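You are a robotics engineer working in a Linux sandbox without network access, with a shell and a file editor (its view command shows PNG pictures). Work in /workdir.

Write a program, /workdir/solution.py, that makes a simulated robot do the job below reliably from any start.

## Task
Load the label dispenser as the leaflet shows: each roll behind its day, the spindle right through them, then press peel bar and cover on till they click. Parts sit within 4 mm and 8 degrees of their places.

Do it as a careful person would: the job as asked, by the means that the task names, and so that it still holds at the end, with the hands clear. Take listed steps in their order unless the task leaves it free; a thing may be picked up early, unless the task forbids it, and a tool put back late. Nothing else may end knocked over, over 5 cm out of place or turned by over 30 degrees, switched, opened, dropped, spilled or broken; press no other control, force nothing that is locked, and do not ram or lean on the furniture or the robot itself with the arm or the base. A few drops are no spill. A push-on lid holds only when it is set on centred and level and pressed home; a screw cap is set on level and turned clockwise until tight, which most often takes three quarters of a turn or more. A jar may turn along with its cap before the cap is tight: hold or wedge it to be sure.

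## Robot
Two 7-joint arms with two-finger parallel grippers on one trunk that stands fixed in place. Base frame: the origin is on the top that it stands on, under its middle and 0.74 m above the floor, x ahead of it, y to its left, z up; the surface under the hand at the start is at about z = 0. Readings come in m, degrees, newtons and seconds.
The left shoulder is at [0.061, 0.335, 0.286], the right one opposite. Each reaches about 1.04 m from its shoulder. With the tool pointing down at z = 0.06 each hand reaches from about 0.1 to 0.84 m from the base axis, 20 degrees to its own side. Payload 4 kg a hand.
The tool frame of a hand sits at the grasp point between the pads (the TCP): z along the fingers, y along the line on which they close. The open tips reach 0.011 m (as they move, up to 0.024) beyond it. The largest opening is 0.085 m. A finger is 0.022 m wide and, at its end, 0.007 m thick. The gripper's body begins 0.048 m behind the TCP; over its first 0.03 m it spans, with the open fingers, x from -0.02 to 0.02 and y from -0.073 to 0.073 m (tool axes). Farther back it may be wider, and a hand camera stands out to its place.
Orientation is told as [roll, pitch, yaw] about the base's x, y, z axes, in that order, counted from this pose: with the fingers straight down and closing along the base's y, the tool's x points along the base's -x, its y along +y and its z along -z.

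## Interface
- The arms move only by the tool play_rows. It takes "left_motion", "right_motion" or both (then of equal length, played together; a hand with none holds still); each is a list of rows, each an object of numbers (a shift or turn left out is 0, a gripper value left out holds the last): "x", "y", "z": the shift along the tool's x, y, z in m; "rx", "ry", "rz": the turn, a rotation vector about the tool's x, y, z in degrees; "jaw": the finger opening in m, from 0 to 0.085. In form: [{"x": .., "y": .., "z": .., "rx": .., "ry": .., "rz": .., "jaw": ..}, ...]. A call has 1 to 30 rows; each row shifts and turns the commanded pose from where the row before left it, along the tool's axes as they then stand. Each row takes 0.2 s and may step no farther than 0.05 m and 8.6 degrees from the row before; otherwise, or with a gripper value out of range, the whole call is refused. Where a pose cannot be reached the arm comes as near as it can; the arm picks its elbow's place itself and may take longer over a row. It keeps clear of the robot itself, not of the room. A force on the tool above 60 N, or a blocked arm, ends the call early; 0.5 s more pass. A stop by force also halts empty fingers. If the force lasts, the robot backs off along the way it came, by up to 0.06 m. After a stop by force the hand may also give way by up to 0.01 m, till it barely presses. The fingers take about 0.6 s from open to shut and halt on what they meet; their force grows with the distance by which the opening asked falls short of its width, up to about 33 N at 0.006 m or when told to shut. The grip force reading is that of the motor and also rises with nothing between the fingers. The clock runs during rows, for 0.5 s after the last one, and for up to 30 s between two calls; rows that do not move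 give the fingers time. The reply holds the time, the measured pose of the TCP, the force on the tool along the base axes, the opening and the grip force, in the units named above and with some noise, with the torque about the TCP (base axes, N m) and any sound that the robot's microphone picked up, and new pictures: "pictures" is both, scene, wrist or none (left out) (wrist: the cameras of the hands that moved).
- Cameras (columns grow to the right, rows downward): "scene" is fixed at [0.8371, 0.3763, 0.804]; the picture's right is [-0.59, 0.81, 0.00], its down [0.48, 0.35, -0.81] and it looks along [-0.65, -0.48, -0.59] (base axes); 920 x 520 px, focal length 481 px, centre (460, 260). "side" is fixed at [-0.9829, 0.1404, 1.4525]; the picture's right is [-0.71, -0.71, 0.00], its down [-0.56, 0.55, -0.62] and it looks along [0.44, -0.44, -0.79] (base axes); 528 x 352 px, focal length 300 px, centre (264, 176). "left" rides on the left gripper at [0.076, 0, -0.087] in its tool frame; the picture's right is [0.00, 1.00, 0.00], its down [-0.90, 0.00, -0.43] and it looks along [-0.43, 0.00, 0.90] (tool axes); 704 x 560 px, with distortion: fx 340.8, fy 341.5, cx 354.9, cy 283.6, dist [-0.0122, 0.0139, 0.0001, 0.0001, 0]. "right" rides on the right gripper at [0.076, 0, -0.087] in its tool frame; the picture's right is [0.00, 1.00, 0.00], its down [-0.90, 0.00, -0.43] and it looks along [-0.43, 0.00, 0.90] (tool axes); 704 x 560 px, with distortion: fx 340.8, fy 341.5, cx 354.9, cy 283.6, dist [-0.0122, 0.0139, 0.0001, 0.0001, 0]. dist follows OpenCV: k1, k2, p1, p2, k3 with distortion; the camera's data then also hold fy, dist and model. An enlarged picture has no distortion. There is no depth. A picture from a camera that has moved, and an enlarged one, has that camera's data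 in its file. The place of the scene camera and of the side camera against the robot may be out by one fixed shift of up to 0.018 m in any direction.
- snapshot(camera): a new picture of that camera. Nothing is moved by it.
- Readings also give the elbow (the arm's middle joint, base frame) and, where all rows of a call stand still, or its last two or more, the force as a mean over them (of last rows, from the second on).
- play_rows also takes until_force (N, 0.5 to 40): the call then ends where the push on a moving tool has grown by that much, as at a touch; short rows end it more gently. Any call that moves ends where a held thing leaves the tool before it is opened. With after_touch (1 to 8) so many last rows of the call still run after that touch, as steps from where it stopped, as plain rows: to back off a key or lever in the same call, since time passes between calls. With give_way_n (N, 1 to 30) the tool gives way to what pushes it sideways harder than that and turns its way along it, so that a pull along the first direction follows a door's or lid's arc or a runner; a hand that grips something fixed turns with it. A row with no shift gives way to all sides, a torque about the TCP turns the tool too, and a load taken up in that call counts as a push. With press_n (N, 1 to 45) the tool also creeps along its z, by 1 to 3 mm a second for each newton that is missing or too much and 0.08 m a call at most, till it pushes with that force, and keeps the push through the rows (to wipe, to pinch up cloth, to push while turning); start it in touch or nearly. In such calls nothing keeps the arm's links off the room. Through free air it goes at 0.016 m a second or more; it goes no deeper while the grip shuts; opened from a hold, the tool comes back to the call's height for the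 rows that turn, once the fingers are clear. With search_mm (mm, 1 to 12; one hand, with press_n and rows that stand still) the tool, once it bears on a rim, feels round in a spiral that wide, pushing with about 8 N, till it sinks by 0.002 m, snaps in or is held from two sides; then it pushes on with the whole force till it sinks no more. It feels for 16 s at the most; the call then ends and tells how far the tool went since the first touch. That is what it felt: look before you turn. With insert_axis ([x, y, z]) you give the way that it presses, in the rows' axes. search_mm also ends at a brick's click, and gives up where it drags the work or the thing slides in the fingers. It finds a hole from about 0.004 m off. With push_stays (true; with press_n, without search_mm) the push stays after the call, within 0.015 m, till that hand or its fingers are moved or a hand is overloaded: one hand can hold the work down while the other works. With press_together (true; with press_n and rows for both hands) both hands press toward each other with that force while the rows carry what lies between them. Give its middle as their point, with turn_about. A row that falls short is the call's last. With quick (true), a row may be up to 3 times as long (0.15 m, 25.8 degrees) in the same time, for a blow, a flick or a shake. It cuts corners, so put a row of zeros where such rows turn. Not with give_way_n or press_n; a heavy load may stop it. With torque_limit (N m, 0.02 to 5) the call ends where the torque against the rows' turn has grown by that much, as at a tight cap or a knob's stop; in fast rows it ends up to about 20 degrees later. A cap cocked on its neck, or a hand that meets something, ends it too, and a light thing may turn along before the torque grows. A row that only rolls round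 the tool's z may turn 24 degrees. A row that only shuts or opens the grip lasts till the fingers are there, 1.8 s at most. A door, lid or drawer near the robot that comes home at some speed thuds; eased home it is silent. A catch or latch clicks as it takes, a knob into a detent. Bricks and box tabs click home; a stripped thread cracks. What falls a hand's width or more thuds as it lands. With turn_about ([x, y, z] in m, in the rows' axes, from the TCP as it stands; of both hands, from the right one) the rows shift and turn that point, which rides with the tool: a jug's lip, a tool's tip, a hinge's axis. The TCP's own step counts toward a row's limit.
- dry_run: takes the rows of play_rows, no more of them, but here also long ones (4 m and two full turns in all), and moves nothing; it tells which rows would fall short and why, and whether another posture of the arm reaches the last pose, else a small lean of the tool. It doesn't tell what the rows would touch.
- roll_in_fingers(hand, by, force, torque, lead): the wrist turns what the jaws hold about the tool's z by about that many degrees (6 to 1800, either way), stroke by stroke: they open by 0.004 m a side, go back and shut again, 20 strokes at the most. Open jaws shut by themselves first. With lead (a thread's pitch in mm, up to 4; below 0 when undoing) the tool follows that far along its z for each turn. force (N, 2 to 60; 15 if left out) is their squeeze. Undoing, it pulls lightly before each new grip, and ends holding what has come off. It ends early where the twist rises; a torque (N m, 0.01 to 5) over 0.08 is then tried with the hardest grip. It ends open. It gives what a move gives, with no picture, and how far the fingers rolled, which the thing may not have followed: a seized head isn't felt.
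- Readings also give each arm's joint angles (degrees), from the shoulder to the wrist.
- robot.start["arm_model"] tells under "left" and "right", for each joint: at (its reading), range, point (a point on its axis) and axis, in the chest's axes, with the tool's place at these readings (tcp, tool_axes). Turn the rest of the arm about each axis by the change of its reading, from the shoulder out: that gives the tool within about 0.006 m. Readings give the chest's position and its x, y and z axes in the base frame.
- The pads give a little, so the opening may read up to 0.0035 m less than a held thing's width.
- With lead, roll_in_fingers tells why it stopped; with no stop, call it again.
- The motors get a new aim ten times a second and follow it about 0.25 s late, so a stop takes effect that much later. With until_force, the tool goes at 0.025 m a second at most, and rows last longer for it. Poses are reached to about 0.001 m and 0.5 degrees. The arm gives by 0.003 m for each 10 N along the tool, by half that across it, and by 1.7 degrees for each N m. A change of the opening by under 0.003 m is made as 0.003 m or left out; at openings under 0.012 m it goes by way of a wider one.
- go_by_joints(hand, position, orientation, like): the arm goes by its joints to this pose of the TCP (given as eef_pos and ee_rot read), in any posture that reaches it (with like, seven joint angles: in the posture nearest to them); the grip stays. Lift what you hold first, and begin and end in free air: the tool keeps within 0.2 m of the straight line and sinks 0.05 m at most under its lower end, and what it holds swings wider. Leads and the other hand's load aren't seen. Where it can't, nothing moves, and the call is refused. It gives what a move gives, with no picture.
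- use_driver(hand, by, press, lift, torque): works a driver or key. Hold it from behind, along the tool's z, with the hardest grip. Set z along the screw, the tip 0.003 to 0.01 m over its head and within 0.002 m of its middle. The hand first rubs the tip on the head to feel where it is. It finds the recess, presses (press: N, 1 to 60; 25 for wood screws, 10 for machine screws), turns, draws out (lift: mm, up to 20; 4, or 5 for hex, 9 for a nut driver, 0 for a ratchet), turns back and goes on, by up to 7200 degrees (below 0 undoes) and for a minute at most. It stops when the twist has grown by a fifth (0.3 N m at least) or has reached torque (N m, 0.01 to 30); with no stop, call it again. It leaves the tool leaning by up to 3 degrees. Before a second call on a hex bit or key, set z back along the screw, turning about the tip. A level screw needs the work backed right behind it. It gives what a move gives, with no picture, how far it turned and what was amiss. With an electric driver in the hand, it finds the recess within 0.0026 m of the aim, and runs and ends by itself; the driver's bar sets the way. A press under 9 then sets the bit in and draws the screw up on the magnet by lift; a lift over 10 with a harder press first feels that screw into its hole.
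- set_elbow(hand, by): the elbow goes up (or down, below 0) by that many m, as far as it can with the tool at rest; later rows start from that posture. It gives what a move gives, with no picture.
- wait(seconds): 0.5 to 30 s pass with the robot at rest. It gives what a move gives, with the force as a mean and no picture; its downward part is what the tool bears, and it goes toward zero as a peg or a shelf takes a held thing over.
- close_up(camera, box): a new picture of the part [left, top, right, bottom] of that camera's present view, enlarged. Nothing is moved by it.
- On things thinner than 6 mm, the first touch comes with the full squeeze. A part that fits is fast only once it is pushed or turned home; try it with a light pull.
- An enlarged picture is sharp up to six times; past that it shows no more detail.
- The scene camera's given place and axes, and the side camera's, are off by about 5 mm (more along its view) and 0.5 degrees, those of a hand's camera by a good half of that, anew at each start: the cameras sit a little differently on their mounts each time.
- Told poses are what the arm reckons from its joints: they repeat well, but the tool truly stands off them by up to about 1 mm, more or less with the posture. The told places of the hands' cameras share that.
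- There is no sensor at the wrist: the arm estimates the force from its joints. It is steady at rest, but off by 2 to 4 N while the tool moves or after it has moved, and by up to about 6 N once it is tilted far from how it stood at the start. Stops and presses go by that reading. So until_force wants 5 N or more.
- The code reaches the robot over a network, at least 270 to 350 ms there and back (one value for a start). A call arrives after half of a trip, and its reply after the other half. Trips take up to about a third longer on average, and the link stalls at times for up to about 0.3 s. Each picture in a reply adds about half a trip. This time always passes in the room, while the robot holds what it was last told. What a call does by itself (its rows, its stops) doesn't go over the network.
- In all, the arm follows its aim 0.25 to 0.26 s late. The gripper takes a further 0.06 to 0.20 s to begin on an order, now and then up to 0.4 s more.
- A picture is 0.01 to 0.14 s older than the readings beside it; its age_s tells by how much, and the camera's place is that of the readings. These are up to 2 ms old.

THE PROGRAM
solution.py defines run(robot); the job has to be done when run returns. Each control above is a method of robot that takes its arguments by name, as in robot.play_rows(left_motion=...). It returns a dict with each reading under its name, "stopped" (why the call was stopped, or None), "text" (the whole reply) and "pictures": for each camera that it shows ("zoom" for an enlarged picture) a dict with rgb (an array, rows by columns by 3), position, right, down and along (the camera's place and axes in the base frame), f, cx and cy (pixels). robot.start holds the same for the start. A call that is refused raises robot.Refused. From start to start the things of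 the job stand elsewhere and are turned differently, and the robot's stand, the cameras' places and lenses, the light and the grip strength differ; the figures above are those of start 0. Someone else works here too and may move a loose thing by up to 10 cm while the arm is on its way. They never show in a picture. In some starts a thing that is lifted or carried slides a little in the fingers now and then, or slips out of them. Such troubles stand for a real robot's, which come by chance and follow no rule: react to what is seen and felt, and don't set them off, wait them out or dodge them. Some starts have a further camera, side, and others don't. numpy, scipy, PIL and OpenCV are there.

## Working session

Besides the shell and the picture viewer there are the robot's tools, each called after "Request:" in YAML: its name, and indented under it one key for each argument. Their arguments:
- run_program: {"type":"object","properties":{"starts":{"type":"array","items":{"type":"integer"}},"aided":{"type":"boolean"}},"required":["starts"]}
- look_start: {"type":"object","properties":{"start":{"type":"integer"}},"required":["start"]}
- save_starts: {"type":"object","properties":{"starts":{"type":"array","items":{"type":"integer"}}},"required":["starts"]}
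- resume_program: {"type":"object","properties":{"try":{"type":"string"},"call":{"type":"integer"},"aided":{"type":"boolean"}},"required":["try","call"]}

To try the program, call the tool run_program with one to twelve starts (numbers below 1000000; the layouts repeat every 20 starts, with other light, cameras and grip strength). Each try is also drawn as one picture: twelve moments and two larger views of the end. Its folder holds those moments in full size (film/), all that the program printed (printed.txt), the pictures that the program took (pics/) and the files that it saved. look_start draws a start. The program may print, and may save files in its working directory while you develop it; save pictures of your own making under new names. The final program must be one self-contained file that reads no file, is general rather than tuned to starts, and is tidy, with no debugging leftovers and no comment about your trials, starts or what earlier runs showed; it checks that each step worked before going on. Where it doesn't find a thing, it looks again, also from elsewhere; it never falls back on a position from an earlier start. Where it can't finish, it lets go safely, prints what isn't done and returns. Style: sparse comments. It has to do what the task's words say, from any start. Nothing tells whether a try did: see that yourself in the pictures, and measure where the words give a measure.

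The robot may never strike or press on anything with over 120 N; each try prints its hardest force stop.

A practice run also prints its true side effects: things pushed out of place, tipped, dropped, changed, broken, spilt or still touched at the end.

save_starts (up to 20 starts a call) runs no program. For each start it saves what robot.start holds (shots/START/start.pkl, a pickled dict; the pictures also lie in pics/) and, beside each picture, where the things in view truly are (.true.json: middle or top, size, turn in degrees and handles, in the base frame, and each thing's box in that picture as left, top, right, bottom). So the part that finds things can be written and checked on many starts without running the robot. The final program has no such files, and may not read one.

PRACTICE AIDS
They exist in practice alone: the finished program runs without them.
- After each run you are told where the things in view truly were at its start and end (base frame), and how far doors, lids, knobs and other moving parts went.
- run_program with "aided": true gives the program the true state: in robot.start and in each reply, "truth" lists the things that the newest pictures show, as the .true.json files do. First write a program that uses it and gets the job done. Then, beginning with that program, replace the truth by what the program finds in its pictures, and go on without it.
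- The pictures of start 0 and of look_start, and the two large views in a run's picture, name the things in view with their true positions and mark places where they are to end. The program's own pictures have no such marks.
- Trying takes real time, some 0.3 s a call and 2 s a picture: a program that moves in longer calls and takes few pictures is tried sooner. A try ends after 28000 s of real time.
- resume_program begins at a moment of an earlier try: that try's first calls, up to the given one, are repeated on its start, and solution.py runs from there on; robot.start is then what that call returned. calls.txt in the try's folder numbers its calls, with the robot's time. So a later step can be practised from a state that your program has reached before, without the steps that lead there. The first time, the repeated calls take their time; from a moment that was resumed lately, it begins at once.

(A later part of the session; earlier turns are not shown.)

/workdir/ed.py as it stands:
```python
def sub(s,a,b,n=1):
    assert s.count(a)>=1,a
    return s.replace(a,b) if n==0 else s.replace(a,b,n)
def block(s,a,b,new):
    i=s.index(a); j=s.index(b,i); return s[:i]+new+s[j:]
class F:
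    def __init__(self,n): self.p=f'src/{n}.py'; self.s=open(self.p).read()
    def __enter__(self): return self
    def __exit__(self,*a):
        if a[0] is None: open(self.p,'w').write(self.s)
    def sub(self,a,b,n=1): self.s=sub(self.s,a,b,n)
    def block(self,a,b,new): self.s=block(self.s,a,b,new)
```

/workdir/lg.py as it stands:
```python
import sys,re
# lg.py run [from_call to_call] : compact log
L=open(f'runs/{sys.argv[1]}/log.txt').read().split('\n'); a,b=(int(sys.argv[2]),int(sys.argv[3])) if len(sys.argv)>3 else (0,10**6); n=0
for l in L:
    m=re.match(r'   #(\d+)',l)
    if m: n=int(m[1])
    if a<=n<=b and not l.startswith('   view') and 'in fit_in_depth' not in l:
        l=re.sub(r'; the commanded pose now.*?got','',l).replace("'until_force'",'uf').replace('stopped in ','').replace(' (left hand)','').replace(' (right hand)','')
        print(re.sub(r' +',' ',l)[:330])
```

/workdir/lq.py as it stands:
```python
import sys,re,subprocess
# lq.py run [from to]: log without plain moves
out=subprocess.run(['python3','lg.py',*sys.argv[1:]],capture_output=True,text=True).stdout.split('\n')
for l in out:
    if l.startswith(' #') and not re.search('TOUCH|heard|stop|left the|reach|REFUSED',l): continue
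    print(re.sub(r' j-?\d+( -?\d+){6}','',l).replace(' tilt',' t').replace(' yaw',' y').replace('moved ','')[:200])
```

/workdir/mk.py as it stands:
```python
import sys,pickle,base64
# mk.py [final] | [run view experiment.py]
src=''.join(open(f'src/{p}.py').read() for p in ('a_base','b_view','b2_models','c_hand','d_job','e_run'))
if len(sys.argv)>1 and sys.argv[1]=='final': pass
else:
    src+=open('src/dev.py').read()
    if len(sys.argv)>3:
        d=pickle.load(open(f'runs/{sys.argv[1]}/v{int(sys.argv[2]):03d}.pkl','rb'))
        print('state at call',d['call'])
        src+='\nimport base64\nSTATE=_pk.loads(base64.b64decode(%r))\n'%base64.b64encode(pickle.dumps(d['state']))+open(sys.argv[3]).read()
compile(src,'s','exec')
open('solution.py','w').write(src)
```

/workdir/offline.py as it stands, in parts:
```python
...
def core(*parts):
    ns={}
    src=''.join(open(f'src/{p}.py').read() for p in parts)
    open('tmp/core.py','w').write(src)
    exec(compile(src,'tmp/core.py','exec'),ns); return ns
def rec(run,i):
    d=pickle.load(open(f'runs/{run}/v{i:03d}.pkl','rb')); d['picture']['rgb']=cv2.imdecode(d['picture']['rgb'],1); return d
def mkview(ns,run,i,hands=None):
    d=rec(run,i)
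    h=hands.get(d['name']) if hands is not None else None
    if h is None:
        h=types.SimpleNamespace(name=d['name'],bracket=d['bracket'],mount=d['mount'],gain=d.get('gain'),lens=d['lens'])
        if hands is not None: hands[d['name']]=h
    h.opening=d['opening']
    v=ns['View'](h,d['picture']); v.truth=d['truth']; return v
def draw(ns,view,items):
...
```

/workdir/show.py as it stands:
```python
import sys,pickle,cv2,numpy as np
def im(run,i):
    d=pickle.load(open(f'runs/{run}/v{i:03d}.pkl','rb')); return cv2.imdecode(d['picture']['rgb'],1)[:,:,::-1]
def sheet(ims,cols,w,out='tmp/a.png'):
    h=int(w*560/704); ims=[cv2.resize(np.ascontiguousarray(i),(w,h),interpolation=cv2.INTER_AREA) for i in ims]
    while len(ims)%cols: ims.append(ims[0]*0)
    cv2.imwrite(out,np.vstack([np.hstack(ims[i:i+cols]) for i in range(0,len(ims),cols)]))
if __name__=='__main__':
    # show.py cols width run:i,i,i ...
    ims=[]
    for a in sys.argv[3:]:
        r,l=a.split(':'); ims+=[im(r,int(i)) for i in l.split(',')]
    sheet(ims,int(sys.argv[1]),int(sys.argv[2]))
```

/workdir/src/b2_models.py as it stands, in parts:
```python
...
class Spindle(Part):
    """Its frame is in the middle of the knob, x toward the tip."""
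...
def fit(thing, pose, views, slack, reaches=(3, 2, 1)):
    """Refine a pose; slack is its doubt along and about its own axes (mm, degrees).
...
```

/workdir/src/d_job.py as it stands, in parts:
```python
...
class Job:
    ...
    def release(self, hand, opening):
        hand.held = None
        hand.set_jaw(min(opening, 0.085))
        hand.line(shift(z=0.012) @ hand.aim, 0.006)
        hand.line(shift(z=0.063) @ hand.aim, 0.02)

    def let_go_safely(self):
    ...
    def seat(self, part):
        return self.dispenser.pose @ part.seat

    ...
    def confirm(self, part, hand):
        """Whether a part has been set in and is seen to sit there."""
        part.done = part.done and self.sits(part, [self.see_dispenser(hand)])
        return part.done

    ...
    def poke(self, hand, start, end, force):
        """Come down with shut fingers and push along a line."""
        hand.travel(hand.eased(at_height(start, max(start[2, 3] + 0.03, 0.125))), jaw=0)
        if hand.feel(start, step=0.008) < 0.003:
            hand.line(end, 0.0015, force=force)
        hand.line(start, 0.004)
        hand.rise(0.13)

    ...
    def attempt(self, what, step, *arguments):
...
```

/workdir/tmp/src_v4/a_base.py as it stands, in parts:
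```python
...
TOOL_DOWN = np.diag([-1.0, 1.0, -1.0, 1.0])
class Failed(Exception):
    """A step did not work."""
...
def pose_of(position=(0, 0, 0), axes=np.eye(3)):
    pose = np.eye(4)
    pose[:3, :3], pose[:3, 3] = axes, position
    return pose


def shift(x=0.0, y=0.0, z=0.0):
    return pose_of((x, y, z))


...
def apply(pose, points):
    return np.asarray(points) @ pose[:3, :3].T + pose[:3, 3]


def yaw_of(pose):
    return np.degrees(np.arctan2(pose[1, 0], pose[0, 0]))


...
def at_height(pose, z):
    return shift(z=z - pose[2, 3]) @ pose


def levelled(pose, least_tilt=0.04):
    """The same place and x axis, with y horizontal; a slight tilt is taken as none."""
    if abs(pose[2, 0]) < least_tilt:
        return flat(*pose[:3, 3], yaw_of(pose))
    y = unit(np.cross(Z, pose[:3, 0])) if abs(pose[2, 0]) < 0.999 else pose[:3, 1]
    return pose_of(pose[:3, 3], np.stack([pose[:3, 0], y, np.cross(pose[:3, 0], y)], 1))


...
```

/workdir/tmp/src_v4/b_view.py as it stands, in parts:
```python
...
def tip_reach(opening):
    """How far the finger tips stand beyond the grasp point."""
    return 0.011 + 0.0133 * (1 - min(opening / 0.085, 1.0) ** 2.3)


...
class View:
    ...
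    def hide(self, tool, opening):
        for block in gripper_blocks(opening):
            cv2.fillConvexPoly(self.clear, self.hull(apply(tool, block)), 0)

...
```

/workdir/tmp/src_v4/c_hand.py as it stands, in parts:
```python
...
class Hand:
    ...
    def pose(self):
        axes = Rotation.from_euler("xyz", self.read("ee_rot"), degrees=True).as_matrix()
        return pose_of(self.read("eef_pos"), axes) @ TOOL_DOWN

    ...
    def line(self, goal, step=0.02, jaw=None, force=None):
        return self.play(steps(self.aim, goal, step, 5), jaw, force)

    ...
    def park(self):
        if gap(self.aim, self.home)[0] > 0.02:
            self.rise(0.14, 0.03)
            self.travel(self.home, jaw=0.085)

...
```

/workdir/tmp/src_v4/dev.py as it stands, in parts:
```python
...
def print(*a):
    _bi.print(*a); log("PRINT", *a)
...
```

View /workdir/tmp/a.png

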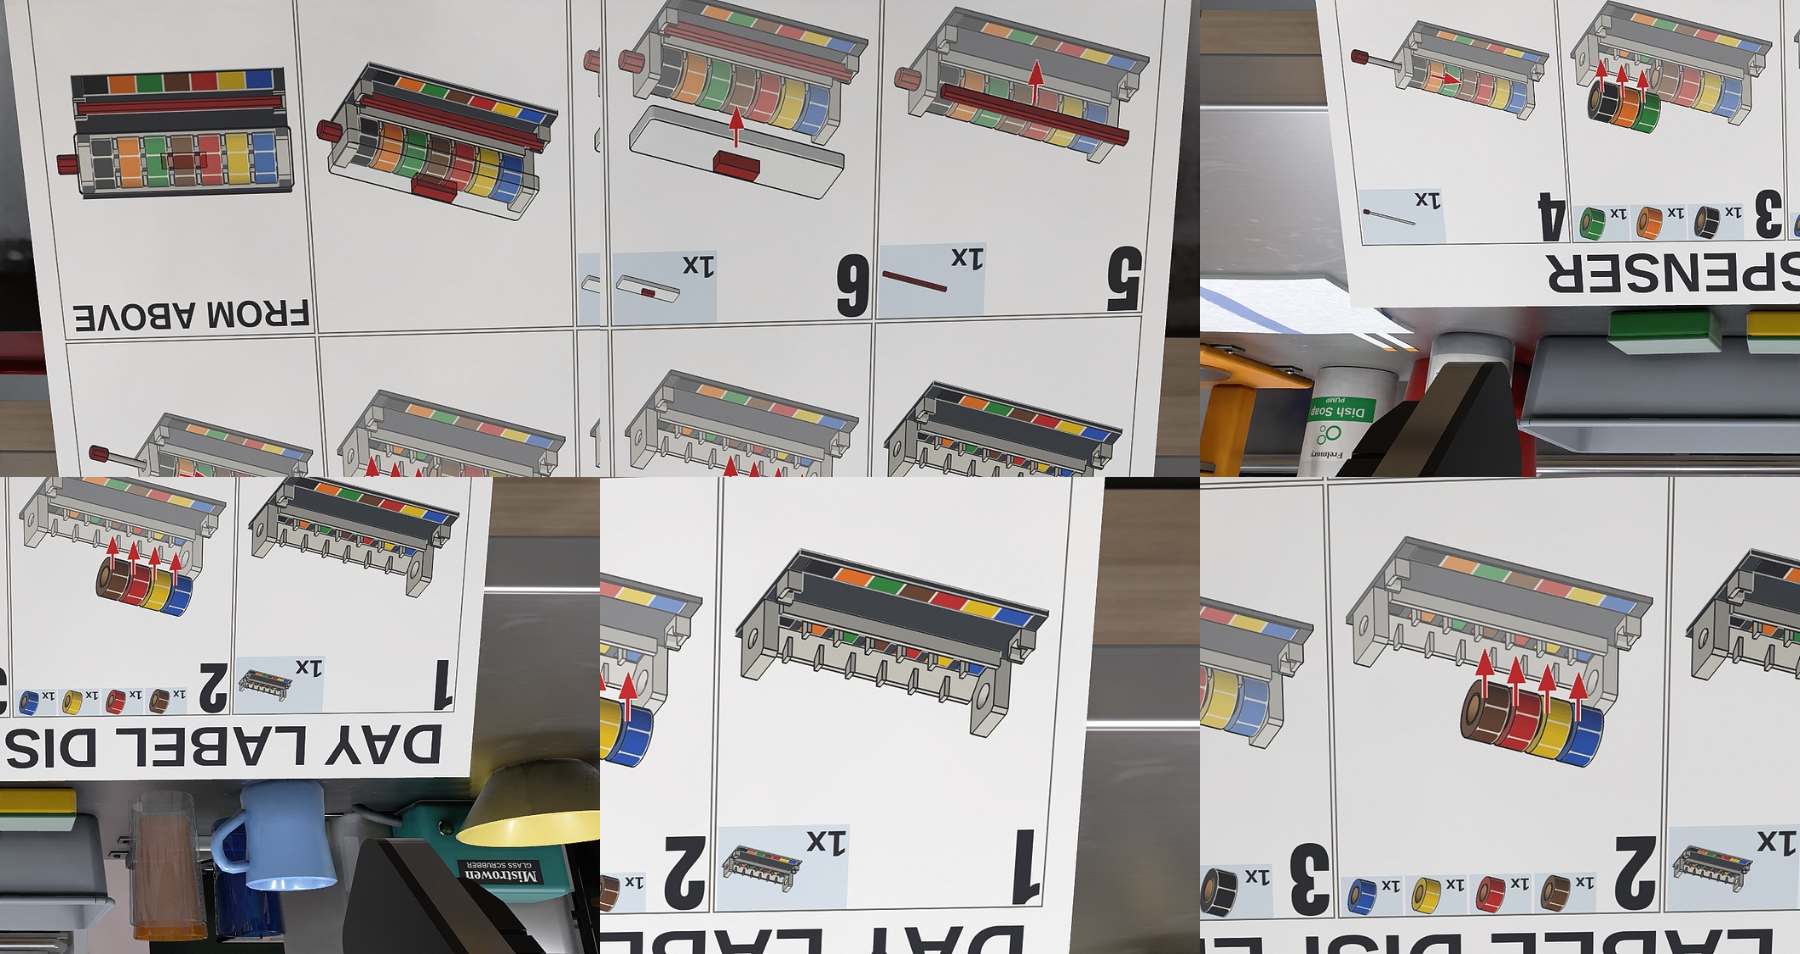

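```bash
cd /workdir && cat > tmp/p.py <<'E'
from ed import F
with F('c_hand') as f:
    f.sub('self.heard = False','self.clicked = False')
    f.sub('''self.heard |= "heard" in self.reply["text"]''','''self.clicked |= any(sound in self.reply["text"].partition("heard")[2] for sound in ("snap", "click"))''')
with F('b2_models') as f:
    f.sub('''    in_dispenser = False
    bumps''','''    in_dispenser = upside_down = False
    bumps''')
    f.sub('''        return 0 if opening < 0.0129 else''','''        return 180 * self.upside_down if opening < 0.0129 else''')
with F('d_job') as f:
    f.sub('''        giver.held = None
''','''        giver.held, part.upside_down = None, False
''')
    f.sub('hand.heard = False','hand.clicked = False')
    f.block('''        for force in (30, 40):''','''        if not self.confirm(part, hand):
            raise Failed("it does not sit in its place")''','''        for force in (30, 40):
            if not hand.clicked:
                hand.line(shift(z=-0.017) @ goal, 0.0015, force=force)
                hand.line(at_height(hand.aim, hand.pose[2, 3]), 0.003)
        part.pose, part.done = self.seat(part), hand.clicked
        self.release(hand, part.width + 0.006)
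        if not hand.clicked:
            top = pose_of(apply(part.pose, (0.007 + tip_reach(0)) * Z), levelled(goal @ TOOL_DOWN, 1)[:3, :3]) @ TOOL_DOWN
            self.poke(hand, shift(z=0.008) @ top, shift(z=-0.02) @ top, 40)
        part.done = hand.clicked
        if not part.done:
            part.upside_down = part is self.bar  # it looks the same either way up, but clicks only one way
            raise Failed("it does not click")
''')
E
python3 tmp/p.py; grep -n heard src/*.py; python3 lq.py 044_start80 | cut -c1-150 | head -70
```

```text
src/c_hand.py:111:            self.clicked |= any(sound in self.reply["text"].partition("heard")[2] for sound in ("snap", "click"))
fit dispenser in see_dispenser v[3]: [278.4 -39.7 9.8] y 151.21 t 0.00 q=0.97 [0.8 1.3 1.8 0. 0. 0.1]
fit dispenser in see_dispenser v[7]: [278.9 -38.5 12.4] y 151.53 t 0.00 q=1.00 [1.1 1.1 4.4 0. 0. 0.3]
fit dispenser in see_dispenser v[11]: [279.5 -39. 7.9] y 151.51 t 0.00 q=1.00 [-0.1 0.1 -0.1 0. 0. -0. ]
fit dispenser in stand_dispenser v[12]: [280.7 -39. 8.3] y 151.17 t 0.00 q=0.96 [-1.1 -0.6 0.4 0. 0. -0.3]
fit dispenser in stand_dispenser v[13]: [280.9 -39.2 8.2] y 151.17 t 0.00 q=1.00 [-1.4 -0.5 0.3 0. 0. -0.3]
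fit dispenser in see_dispenser v[14]: [257.1 -22.9 7.8] y -90.14 t 0.00 q=0.95 [-2.1 2.1 -0.2 0. 0. -0.1]
fit Monday roll in inspect v[16]: [243. 242.6 34.6] y 97.20 t 0.33 q=0.87 [-1.7 -3.5 7. -0. 0.5 -0.6]
fit Monday roll in inspect v[16, 17]: [242.9 242.9 34.2] y 97.23 t 0.21 rolled 0 q=0.84
fit Monday roll in grasp v[18]: [242.6 242.5 34.2] y -82.80 t -0.17 q=0.96 [ 0.3 -0.4 0. -0. 0.2 0. ]
fit Monday roll in grasp v[19]: [242.8 242.5 34.2] y -82.85 t -0.25 q=0.90 [ 0. 0.1 0. 0. 0.1 -0. ]
fit Monday roll in check_hold v[20]: [282.6 67. 98.5] y -90.14 t 0.13 slid [-0.1 0.1 -0.3 -0. 0. 0.2]
fit dispenser in check_dispenser v[20]: [256.1 -23.8 7.9] y -89.86 t 0.00 q=0.88 [ 0.9 -0.9 0.1 0. 0. 0.3]
 #70 t=161 l [282.6 65.5 44.5] [0.2, 0.5, 89.6] {uf: 6} F[0.6, 0.3, 1.3] w52.4 row 12: TOUCH
fit dispenser in see_dispenser v[21]: [256. -23.3 7.8] y -89.78 t 0.00 q=1.00 [-0.6 -0.1 -0.2 0. 0. 0.1]
fit Monday roll in sits v[21]: [284. 66.9 35.1] y -91.59 t -0.79 q=0.63 [-0.1 2. -0. 0. 0.8 -1.8]
fit Tuesday roll in inspect v[22]: [338.3 169.5 34.8] y 97.27 t 0.36 q=0.93 [-0.3 0.3 5.8 -0. -0.4 -0. ]
fit Tuesday roll in inspect v[22, 23]: [338.4 169.9 34. ] y 97.25 t 0.16 rolled 0 q=0.89
fit Tuesday roll in grasp v[24]: [338.5 169.7 34.3] y -82.76 t -0.18 q=0.89 [ 0.3 0.1 0.3 -0. 0.2 -0. ]
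fit Tuesday roll in grasp v[25]: [338.5 169.5 34.2] y -82.82 t -0.26 q=0.85 [ 0.2 0. -0.1 -0. 0.1 -0.1]
fit Tuesday roll in check_hold v[26]: [281.5 36.4 98.4] y -89.07 t 0.02 slid [ 0.2 0.1 -0.3 0. -0. 0.5]
fit dispenser in check_dispenser v[26]: [256. -23.7 7.7] y -89.86 t 0.00 q=0.88 [ 0.5 -0. -0.1 0. 0. -0.1]
 #93 t=205 l [282.3 35.8 44.4] [-0.1, 0.2, 90.0] {uf: 6} F[-0.2, 0.8, 1.1] w51.6 row 12: TOUCH
fit dispenser in see_dispenser v[27]: [255.8 -23.5 7.7] y -89.76 t 0.00 q=0.98 [-0.2 -0.2 -0.3 0. 0. 0.1]
fit Tuesday roll in sits v[27]: [281.7 35.9 35.5] y -89.78 t 0.26 q=0.91 [ 0.7 -0.2 0.5 0. -0.3 -0. ]
fit Wednesday roll in inspect v[28]: [318.1 336.5 35.5] y 97.18 t 0.35 q=0.88 [-0.9 0.1 2.4 0. 0.1 0.2]
fit Wednesday roll in inspect v[28, 29]: [318.1 336.7 35.1] y 97.18 t 0.25 rolled 0 q=0.86
fit Wednesday roll in grasp v[30]: [318. 336.4 34.6] y -82.76 t -0.16 q=0.89 [ 0.3 -0.1 -0.5 0. 0.2 0.1]
fit Wednesday roll in grasp v[31]: [317.9 336.2 34.8] y -82.81 t -0.21 q=0.91 [ 0.2 -0.1 0.2 0. 0. -0. ]
fit Wednesday roll in check_hold v[32]: [281.6 6.2 94.3] y -89.90 t -0.27 slid [ 0.2 0.1 -1.2 -0. -0. -0.2]
fit dispenser in check_dispenser v[32]: [256. -23.6 7.9] y -89.72 t 0.00 q=0.90 [0.1 0.2 0.2 0. 0. 0. ]
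fit dispenser in see_dispenser v[33]: [256. -23.6 8. ] y -89.71 t 0.00 q=0.96 [ 0. -0. 0. 0. 0. 0.]
fit Wednesday roll in sits v[33]: [282.9 7.4 35.4] y -90.24 t -0.31 q=0.70 [-0.9 0.7 0.1 0. 0.3 -0.5]
fit Thursday roll in inspect v[34]: [249.8 187.2 35.3] y 97.27 t 0.25 q=0.92 [-0.1 -1.9 4. 0. -0.1 -0.1]
fit Thursday roll in inspect v[34, 35]: [249.8 187. 35.8] y 97.29 t 0.39 rolled 0 q=0.87
fit Thursday roll in grasp v[36]: [249.9 186.9 34.8] y -82.78 t -0.12 q=0.88 [ 0. 0.1 -0.9 -0. 0.1 -0.1]
fit Thursday roll in grasp v[37]: [249.8 186.7 34.7] y -82.89 t -0.12 q=0.91 [ 0.2 -0. -0.1 -0. 0. -0.1]
fit Thursday roll in check_hold v[38]: [281.8 -23. 96.9] y -89.65 t -0.26 slid [-0.4 0.1 -0.7 0. -0. 0.2]
fit dispenser in check_dispenser v[38]: [255.8 -23.6 7.9] y -89.67 t 0.00 q=1.00 [ 0. -0.2 -0.1 0. 0. 0. ]
fit dispenser in see_dispenser v[39]: [256.1 -23.5 7.8] y -89.75 t 0.00 q=0.99 [-0.1 0.3 -0.2 0. 0. -0.1]
fit Thursday roll in sits v[39]: [279.9 -23.7 35.3] y -89.02 t -0.19 q=0.80 [ 0.3 -2.5 0.3 -0. 0.2 0.7]
fit Friday roll in inspect v[40]: [324.9 281.1 34.9] y 97.20 t 0.30 q=0.92 [-0.9 0.1 3.2 -0. 0. 0.2]
fit Friday roll in inspect v[40, 41]: [324.9 281.2 34.7] y 97.19 t 0.24 rolled 0 q=0.89
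fit Friday roll in grasp v[42]: [324.8 280.7 34.7] y -82.76 t -0.15 q=0.88 [ 0.4 -0.2 -0. -0. 0.1 0.1]
fit Friday roll in grasp v[43]: [324.9 280.9 34.7] y -82.86 t -0.18 q=0.85 [-0.1 0.1 0. -0. 0. -0.1]
fit Friday roll in check_hold v[44]: [282. -54. 96.6] y -89.36 t -0.26 slid [ 0.5 0.1 -1.1 -0. 0. 0.4]
fit dispenser in check_dispenser v[44]: [255.9 -23.5 7.8] y -89.78 t 0.00 q=0.97 [ 0. -0.2 0.1 0. 0. -0. ]
fit dispenser in see_dispenser v[45]: [256. -23.6 7.9] y -89.79 t 0.00 q=0.95 [ 0.1 0.1 -0.1 0. 0. -0. ]
fit Friday roll in sits v[45]: [280.1 -53.2 35.6] y -89.93 t 0.10 q=0.72 [-0.4 -2.3 0.3 -0. -0.1 -0.1]
fit Saturday roll in inspect v[46]: [236.2 298.1 34.8] y 97.19 t 0.29 q=0.90 [-1.3 -1. 4. -0. -0.2 0.1]
fit Saturday roll in inspect v[46, 47]: [236.2 298.3 34.5] y 97.18 t 0.20 rolled 0 q=0.85
fit Saturday roll in grasp v[48]: [235.8 298.2 34.6] y -82.73 t -0.15 q=0.96 [ 0.1 -0.4 -0.1 -0. 0.1 0.1]
fit Saturday roll in grasp v[49]: [235.8 298. 34.7] y -82.76 t -0.22 q=0.89 [ 0.2 -0.1 0.2 -0. 0.1 -0. ]
fit Saturday roll in check_hold v[50]: [282.8 -84.3 97.1] y -89.60 t -0.11 slid [ 0.3 0.2 -1.1 -0. -0. 0.1]
fit dispenser in check_dispenser v[50]: [255.8 -23.6 7.7] y -89.80 t 0.00 q=0.92 [-0.1 -0.2 -0.2 0. 0. -0. ]
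 #182 t=364 l [282.7 -83.1 45. ] [-0.2, 0.3, 90.2] {uf: 6} F[0.3, -0.5, 1.0] w52.0 row 12: TOUCH
fit dispenser in see_dispenser v[51]: [256. -23.3 7.9] y -89.79 t 0.00 q=0.98 [-0.3 0.2 -0.1 0. 0. 0. ]
fit Saturday roll in sits v[51]: [283.5 -82.6 35.7] y -89.41 t 0.31 q=0.70 [-0.6 0.9 0.6 0. -0.3 0.4]
fit Sunday roll in inspect v[52]: [331.7 225.5 35.2] y 97.21 t 0.24 q=0.90 [-1. 0.7 6.3 -0. 0. 0.3]
fit Sunday roll in inspect v[52, 53]: [331.7 225.6 35.1] y 97.23 t 0.21 rolled 0 q=0.84
fit Sunday roll in grasp v[54]: [331.5 225.2 34.7] y -82.73 t -0.13 q=0.89 [ 0.4 -0.2 -0.4 -0. 0.1 0. ]
fit Sunday roll in grasp v[55]: [331.5 225.2 34.6] y -82.81 t -0.16 q=0.85 [-0. -0. -0.2 -0. 0. -0.1]
fit Sunday roll in check_hold v[56]: [ 282.3 -114.2 97.6] y -89.36 t -0.32 slid [ 0.5 0.2 -0.6 -0. -0. 0.4]
fit dispenser in check_dispenser v[56]: [256.1 -23.6 7.9] y -89.94 t 0.00 q=0.76 [ 0.3 0. 0. 0. 0. -0.2]
fit dispenser in see_dispenser v[57]: [255.8 -23.2 7.7] y -89.74 t 0.00 q=0.97 [-0.4 -0.3 -0.3 0. 0. 0.2]
fit Sunday roll in sits v[57]: [ 281.3 -113.5 34.5] y -90.76 t 0.38 q=0.72 [ 0.4 -1.2 -0.5 -0. -0.4 -1. ]
fit dispenser in see_dispenser v[58]: [255.9 -23.3 7.7] y -89.75 t 0.00 q=1.00 [ 0. 0.1 -0.3 0. 0. -0. ]
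fit Monday roll in sits v[58]: [283.8 66.9 35.1] y -91.55 t -0.97 q=0.67 [-0.1 2. 0.1 0. 1. -1.8]
fit Tuesday roll in sits v[58]: [281.7 36.2 35.5] y -89.73 t 0.12 q=0.89 [ 0.6 -0.2 0.5 0. -0.1 0. ]
fit Wednesday roll in sits v[58]: [282.8 7.8 35. ] y -90.27 t -0.39 q=0.72 [-1. 0.7 -0.1 0. 0.4 -0.5]
fit Thursday roll in sits v[58]: [279.7 -23.5 35.4] y -89.02 t -0.37 q=0.80 [ 0.3 -2.5 0.4 -0. 0.4 0.7]
```

```bash
cd /workdir && python3 lq.py 044_start80 | cut -c1-150 | tail -n +74; cat > tmp/x.py <<'E'
def experiment(job, robot):
    for h in job.hands: h.aim = h.pose
    for part in (job.bar, job.cover):
        job.attempt(part.name, job.press_on, part)
    job.let_go_safely(); job.left.park(); job.right.park()
E
python3 mk.py 044_start83 75 tmp/x.py
```

```text
fit dispenser in see_dispenser v[59]: [255.8 -23.3 7.8] y -89.66 t 0.00 q=0.96 [ 0.1 -0.1 -0.2 0. 0. 0.1]
fit spindle in inspect v[61]: [ 308.5 -438.3 14.9] y 88.78 t 0.67 q=0.92 [ 0.2 1.4 1. 0. -0.4 -0.3]
fit spindle in inspect v[61, 62]: [ 311. -436.1 19.3] y 88.98 t 0.36 rolled 0 q=0.89
fit spindle in grasp v[63]: [ 310.9 -435.9 19.1] y 88.66 t 0.01 q=0.88 [ 0.2 0.1 -0.2 -0. -0. -0.3]
fit spindle in grasp v[64]: [ 310.6 -436.8 18.6] y 88.88 t 0.02 q=0.89 [-0.9 0.3 -0.5 -0. -0. 0.2]
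fit spindle in line_up v[65, 66, 67, 68]: [ 284.6 -406.2 35.3] y 89.02 t 1.23 q=0.50 [ 0.6 0.1 0.7 0. -1.4 -1.1]
fit dispenser in check_dispenser v[65, 66, 67, 68]: [255.1 -23.3 7.7] y -89.68 t 0.00 q=0.74 [ 0. -0.7 -0.2 0. 0. -0. ]
 #245 t=475 r [ 285.4 -386. 48.7] [-4.4, -1.1, -89.2] {uf: 7} F[-1.8, -1.8, -1.5] w19.2 row 10: TOUCH
 #247 t=478 r [ 285.6 -386. 48.5] [-4.4, -1.1, -89.2] {uf: 7} F[-1.2, -1.2, -1.9] w19.2 row 4: TOUCH
 #249 t=480 r [ 285.5 -386.1 49. ] [-4.4, -1.1, -89.2] {uf: 7} F[-1.0, -2.2, -1.3] w19.2 row 4: TOUCH
 #254 t=488 r [ 284.8 -386.4 48.9] [-4.0, -0.6, -89.2] {uf: 7} F[-3.7, -2.6, -2.9] w19.2 row 9: TOUCH
 #256 t=490 r [ 285.2 -386.3 48.5] [-4.0, -0.6, -89.2] {uf: 7} F[-1.1, -1.0, -2.2] w19.2 row 4: TOUCH
 #258 t=493 r [ 285.1 -386.2 49. ] [-4.0, -0.6, -89.2] {uf: 7} F[-1.7, -0.3, -0.5] w19.2 row 3: TOUCH
 #263 t=500 r [ 284.9 -385.9 48.6] [-4.4, -1.7, -89.2] {uf: 7} F[-1.1, -1.0, -0.7] w19.2 row 9: TOUCH
 #265 t=502 r [ 285. -385.6 48.3] [-4.3, -2.0, -89.2] {uf: 7} F[-3.0, -1.1, -2.8] w19.2 row 3: TOUCH
 #267 t=505 r [ 285.2 -385.7 48.4] [-4.3, -2.0, -89.2] {uf: 7} F[-1.3, -2.4, -1.4] w19.2 row 3: TOUCH
 #282 t=550 r [ 283.1 -180. 45.2] [-4.2, 0.2, -89.0] {uf: 7} F[0.9, 0.1, 0.2] w19.2 row 25: TOUCH
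 #286 t=556 r [ 283.7 -163.1 46.1] [-4.2, 0.0, -89.1] {uf: 7} F[-0.1, -0.9, 0.5] w19.2 row 9: TOUCH
 #288 t=559 r [ 283.7 -156.2 46.3] [-4.3, -0.1, -89.3] {uf: 7} F[-0.2, -1.0, -0.6] w19.2 row 8: TOUCH
 #290 t=562 r [ 283.7 -156.2 46.3] [-4.3, -0.1, -89.3] {uf: 7} F[-0.5, -1.1, -0.7] w19.2 row 3: TOUCH
fit dispenser in check_dispenser v[69]: [256.7 -22.5 7.9] y -89.77 t 0.00 q=1.00 [-0.8 1.6 0.2 0. 0. -0.1]
fit dispenser in check_dispenser v[70]: [257.1 -22.9 8. ] y -89.80 t 0.00 q=0.86 [ 0.3 0.4 0.2 0. 0. -0. ]
fit spindle in knob_gap v[70]: [ 283.4 -152.9 35.1] y 90.17 t 0.02 q=0.88 [-2.1 0.5 -0.2 0. -0. -0. ]
 #299 t=578 r [ 283.1 -176.1 54.3] [0.1, -0.2, -90.1] {uf: 6} F[-1.0, -2.2, 0.2] w0.0 row 9: TOUCH
fit dispenser in check_dispenser v[71]: [257.6 -23. 8.2] y -89.84 t 0.00 q=0.82 [ 0.1 0.5 0.2 0. 0. -0. ]
fit spindle in knob_gap v[71]: [ 283.8 -152.8 35.4] y 90.13 t 0.02 q=0.88 [-1.9 0.4 -0.2 -0. -0. -0. ]
fit peel bar in inspect v[72]: [ 348.2 -317.6 21.4] y -89.99 t 1.55 q=0.99 [-0.9 1.4 4.2 -0. 0. 0.8]
fit peel bar in inspect v[72, 73]: [ 347.9 -319. 21.1] y -90.91 t -0.11 rolled 0 q=1.00
fit peel bar in grasp v[74]: [ 347.3 -318.9 21.3] y -90.88 t 0.04 q=1.00 [-0.1 -0.6 0.2 0. -0. 0. ]
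fit peel bar in grasp v[75]: [ 347.1 -319.2 21.7] y -90.92 t 0.02 q=1.00 [ 0.3 -0.2 0.4 0. 0. -0. ]
fit peel bar in check_hold v[76]: [230.2 -22. 53.2] y -90.29 t -0.23 slid [ 0.8 0. 0.4 0. -0. -0.1]
fit dispenser in check_dispenser v[76]: [256.7 -23. 8.1] y -90.08 t 0.00 q=0.73 [ 0. -0.9 -0.1 0. 0. -0.2]
 #324 t=620 r [227.1 7.6 39.7] [-0.2, -0.1, -90.3] {uf: 8} F[-3.8, -3.9, -0.5] w12.0 row 1: TOUCH
 #325 t=623 r [226.8 7.2 38. ] [-0.1, -0.2, -90.3] {uf: 30} F[-4.0, -2.3, -1.8] w12.0 heard: snap | row 10: TOUCH
fit dispenser in see_dispenser v[77]: [257.1 -22.9 7.8] y -90.13 t 0.00 q=0.94 [-0.1 0.4 -0.2 0. 0. -0.1]
fit peel bar in sits v[77]: [227.1 -22.3 21.2] y -90.11 t 0.68 q=0.93 [-0.5 -0.5 -1.5 -0. -0.7 0. ]
fit cover in inspect v[78]: [ 414.2 -319. 35.3] y -90.91 t 0.32 q=1.00 [-0.6 -0.5 1.3 0. -0.2 -0. ]
fit cover in inspect v[78, 79]: [ 414.4 -319.9 33.6] y -90.71 t 1.54 rolled 0 q=1.00
fit cover in grasp v[80]: [ 414.2 -319.3 35.7] y -90.86 t 0.02 q=1.00 [-0.7 -0.1 2.1 0. -0. -0.1]
fit cover in grasp v[81]: [ 414.2 -319.8 35.4] y -90.82 t 0.04 q=1.00 [ 0.5 -0. -0.3 0. -0. 0. ]
fit cover in check_hold v[82]: [283.9 -23.1 104.5] y -90.07 t -0.27 slid [ 0.3 0.1 -0.1 -0. -0. 0.2]
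fit dispenser in check_dispenser v[82]: [256.8 -22.9 7.7] y -90.07 t 0.00 q=0.86 [-0. -0.3 -0.1 0. 0. 0.1]
 #352 t=669 r [282.8 -23. 67.7] [0.0, 0.3, -90.1] {uf: 30} F[-2.0, -1.7, -0.7] w62.8 heard: snap | row 11: TOUCH
fit dispenser in see_dispenser v[83]: [256.7 -23. 7.9] y -90.14 t 0.00 q=0.94 [ 0.1 -0.1 -0.1 0. 0. -0.1]
fit cover in sits v[83]: [282.8 -23.1 74.9] y -89.87 t -0.58 q=0.90 [ 0. -0.2 -0.5 0. 0.6 0.3]
cpu 45 s


state at call 279
```

```bash
cd /workdir && cat > tmp/t3.py <<'E'
from offline import *
import sys
from show import sheet
ns=core('a_base','b_view','b2_models')
globals().update(ns)
run=sys.argv[1]; first=int(sys.argv[2])
vs=[mkview(ns,run,i) for i in range(first,first+4)]
st=rec(run,first)['state']; h=st['hands']['right']
for v in vs: v.hide(h['aim'],0.0192)
held=h['aim']@h['holds']; s=Spindle()
def fm(p): return np.round(p[:3,3]*1000,1).tolist(),round(float(yaw_of(p)),2),round(float(np.degrees(np.arcsin(p[2,0]))),2),np.round(apply(p,s.tip*X)*1000,1).tolist()
print(fm(held))
p,q=fit(s,held,vs,(1.5,1.5,2,0,6,0.7),(25,12,6,3,2)); print(fm(p),q)
p2,q2=fit(s,held,vs,(1.5,1.5,2,0,6,0.7),(6,3,2)); print(fm(p2),q2)
sheet([draw(ns,v,[(s,p)]) for v in vs],2,800)
E
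python3 tmp/t3.py 044_start80 65; grep -h "spindle in line_up" runs/04[24]*/log.txt runs/039*/log.txt | grep -o "q=.*"
```

```text
([284.5, -406.5, 34.8], 90.34, -0.0, [283.1, -163.5, 34.8])
([283.7, -406.8, 34.3], 90.12, -0.61, [283.2, -163.8, 31.8]) 0.7841726618705036
([284.6, -406.0, 35.5], 89.03, 1.11, [288.7, -163.1, 40.2]) 0.5109489051094891
q=0.90 moved [ 0.5 -0.2  1.8  0.   2.9 -0.4]
q=0.90 moved [ 0.7  0.  -0.   0.   0.3  0. ]
q=0.81 moved [ 0.8  0.2  2.3 -0.   0.8 -1.7]
q=0.87 moved [ 1.8  1.2  0.8 -0.   0.5  1.9]
q=0.85 moved [0.9 0.5 0.2 0.  0.5 0.1]
q=0.81 moved [ 0.4  0.6  1.3  0.   0.5 -0.4]
q=0.88 moved [ 0.2  0.6  1.  -0.   0.9  0.1]
q=0.90 moved [-0.6 -0.4  1.   0.  -0.2  0.6]
q=0.87 moved [ 0.6 -0.5  1.2 -0.   0.2  0.1]
q=0.89 moved [ 0.9 -0.3  2.1  0.   0.2 -0.2]
q=0.92 moved [ 1.   1.6  1.   0.  -0.2  0.2]
q=0.50 moved [ 0.6  0.1  0.7  0.  -1.4 -1.1]
q=0.88 moved [-0.2  1.6  2.7  0.  -0.1  0.2]
q=0.86 moved [ 0.3 -1.5  3.8  0.   0.8 -0.3]
q=0.82 moved [ 0.9 -2.1 -1.   0.  -0.2  0.6]
q=0.90 moved [-0.2 -0.   1.8  0.   0.2  0.6]
q=0.87 moved [ 0.6  0.6  1.7  0.  -0.1 -0.3]
q=0.80 moved [ 2.   0.5  1.7  0.   1.8 -1.6]
q=0.92 moved [0.5 2.3 1.4 0.  0.2 1.9]
q=0.91 moved [ 0.2 -0.2  0.6  0.   0.1  0. ]
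q=0.84 moved [0.1 2.9 2.2 0.  1.1 0.4]
q=0.87 moved [ 0.4 -0.8  2.2  0.   0.9 -0.3]
q=0.91 moved [ 0.7 -0.5  1.8 -0.   0.3 -0.3]
q=0.85 moved [ 0.7  1.   2.3 -0.   0.6 -0.1]
q=0.91 moved [ 0.6  0.6  2.   0.   0.3 -0.1]
q=0.86 moved [ 1.4 -1.4  2.5 -0.   0.7  0.3]
q=0.90 moved [1.  2.3 1.4 0.  0.9 0.4]
q=0.82 moved [ 0.2 -0.4  0.7 -0.  -0.1  0.2]
q=0.79 moved [ 1.2  2.   0.4  0.  -0.7 -0.6]
q=0.87 moved [ 0.5 -0.5  1.8 -0.   1.2  0.3]
q=0.91 moved [ 1.2  1.1  1.2  0.   1.2 -1.5]
q=0.91 moved [ 1.3 -1.1  1.  -0.   0.5  0.9]
```

View /workdir/tmp/a.png

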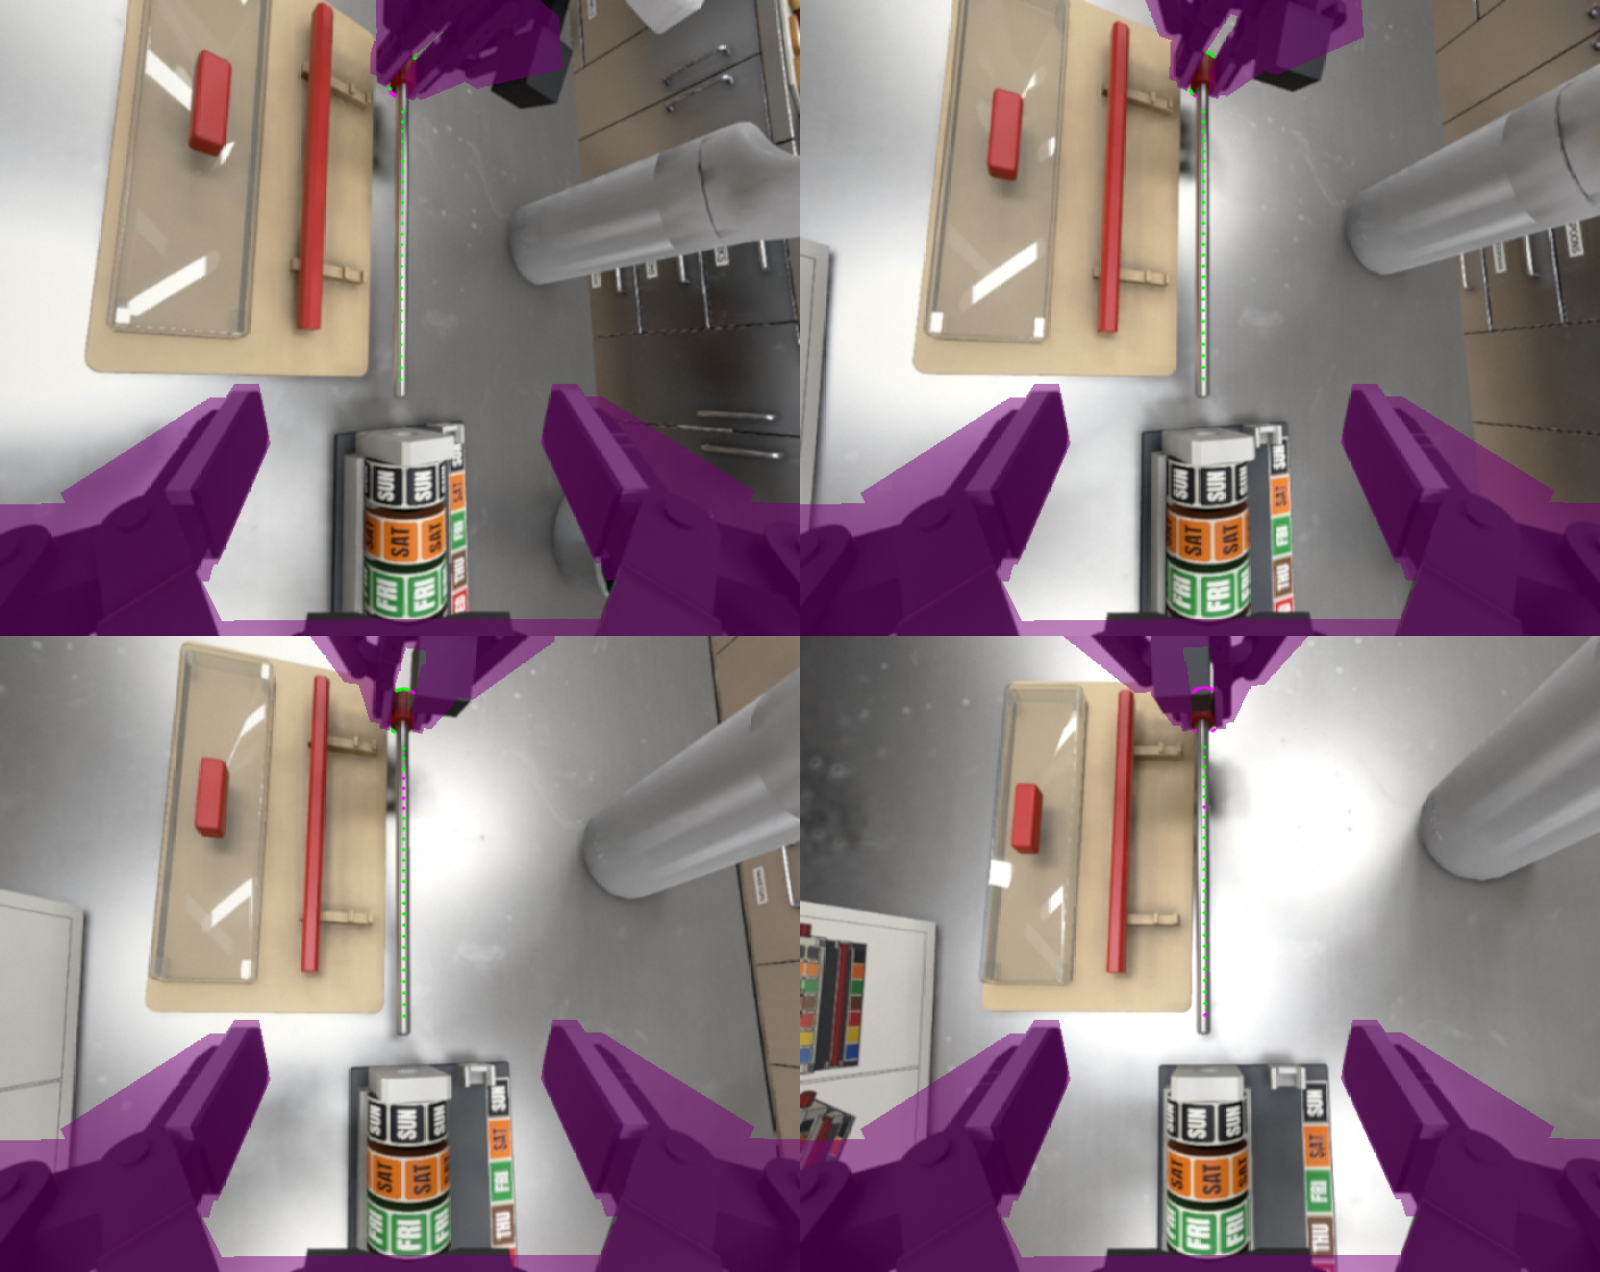

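Request:
resume_program:
  try: "044_start83"
  call: 279

```text
start 83: the program ran to its end; ended at 887 s after 147 calls; force stops 0; side effects: none; picture: runs/046_start83/film.png
truly, at the start (base frame, m): label dispenser middle [0.285, 0.023, 0.032], turned 128.0 degrees; monday label roll middle [0.248, 0.315, 0.034], turned -3.0 degrees; tuesday label roll middle [0.33, 0.227, 0.034], turned -3.0 degrees; wednesday label roll middle [0.338, 0.395, 0.034], turned -3.0 degrees; thursday label roll middle [0.246, 0.259, 0.034], turned -3.0 degrees; friday label roll middle [0.336, 0.339, 0.034], turned -3.0 degrees; saturday label roll middle [0.251, 0.371, 0.034], turned -3.0 degrees; sunday label roll middle [0.333, 0.283, 0.034], turned -3.0 degrees; roll spindle middle [0.308, -0.284, 0.021], turned 180.0 degrees; peel bar middle [0.342, -0.282, 0.023], turned -90.0 degrees; dispenser cover middle [0.409, -0.283, 0.025], turned -90.0 degrees; roll board middle [0.291, 0.313, 0.007], turned -93.0 degrees; label dispenser leaflet middle [0.576, 0.057, 0.133], turned -90.0 degrees; parts rest middle [0.367, -0.282, 0.01], turned -90.0 degrees; rinse pipe middle [0.52, 0.4, -0.155], turned -90.0 degrees
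truly, at the end (base frame, m): label dispenser middle [0.255, 0.026, 0.032], turned -90.0 degrees; monday label roll middle [0.282, 0.117, 0.036], turned 0.0 degrees; tuesday label roll middle [0.282, 0.087, 0.035], turned 180.0 degrees; wednesday label roll middle [0.282, 0.057, 0.035], turned 180.0 degrees; thursday label roll middle [0.282, 0.026, 0.035], turned 0.0 degrees; friday label roll middle [0.282, -0.003, 0.035], turned 180.0 degrees; saturday label roll middle [0.282, -0.034, 0.035], turned 0.0 degrees; sunday label roll middle [0.282, -0.063, 0.035], turned 180.0 degrees; roll spindle middle [0.282, 0.012, 0.034], turned -180.0 degrees; peel bar middle [0.226, 0.026, 0.023], turned -90.0 degrees; dispenser cover middle [0.282, 0.026, 0.065], turned -90.0 degrees; green t-shirt middle [0.392, -0.677, 0.044], its own corners (two of the hem, then the upper outer ends) [[0.297, -0.687, 0.005], [0.402, -0.658, 0.002], [0.312, -0.807, 0.012], [0.322, -0.617, 0.001]], the middle of its top edge [0.503, -0.71, 0.005], 12% lying open; parts rest middle [0.367, -0.282, 0.01], turned -90.0 degrees; roll board middle [0.293, 0.313, 0.007], turned -93.0 degrees; rinse pipe middle [0.52, 0.4, -0.155], turned -90.0 degrees; end bung middle [0.395, 0.507, -0.165], turned -180.0 degrees
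truly, parts that move: brown delivery carton back wall turns from 90 (shut) to 0 (open) degrees: 178 at the start, 178 to 178 on the way, 178 at the end; brown delivery carton back bottom flap turns from 90 (shut) to 0 (open) degrees: 0 at the start, 0 to 0 on the way, 0 at the end; brown delivery carton left wall turns from 90 (shut) to 0 (open) degrees: 2 at the start, 2 to 2 on the way, 2 at the end; brown delivery carton left bottom flap turns from 90 (shut) to 0 (open) degrees: 0 at the start, 0 to 0 on the way, 0 at the end
peel bar: the fingers met something
peel bar: it does not click
```

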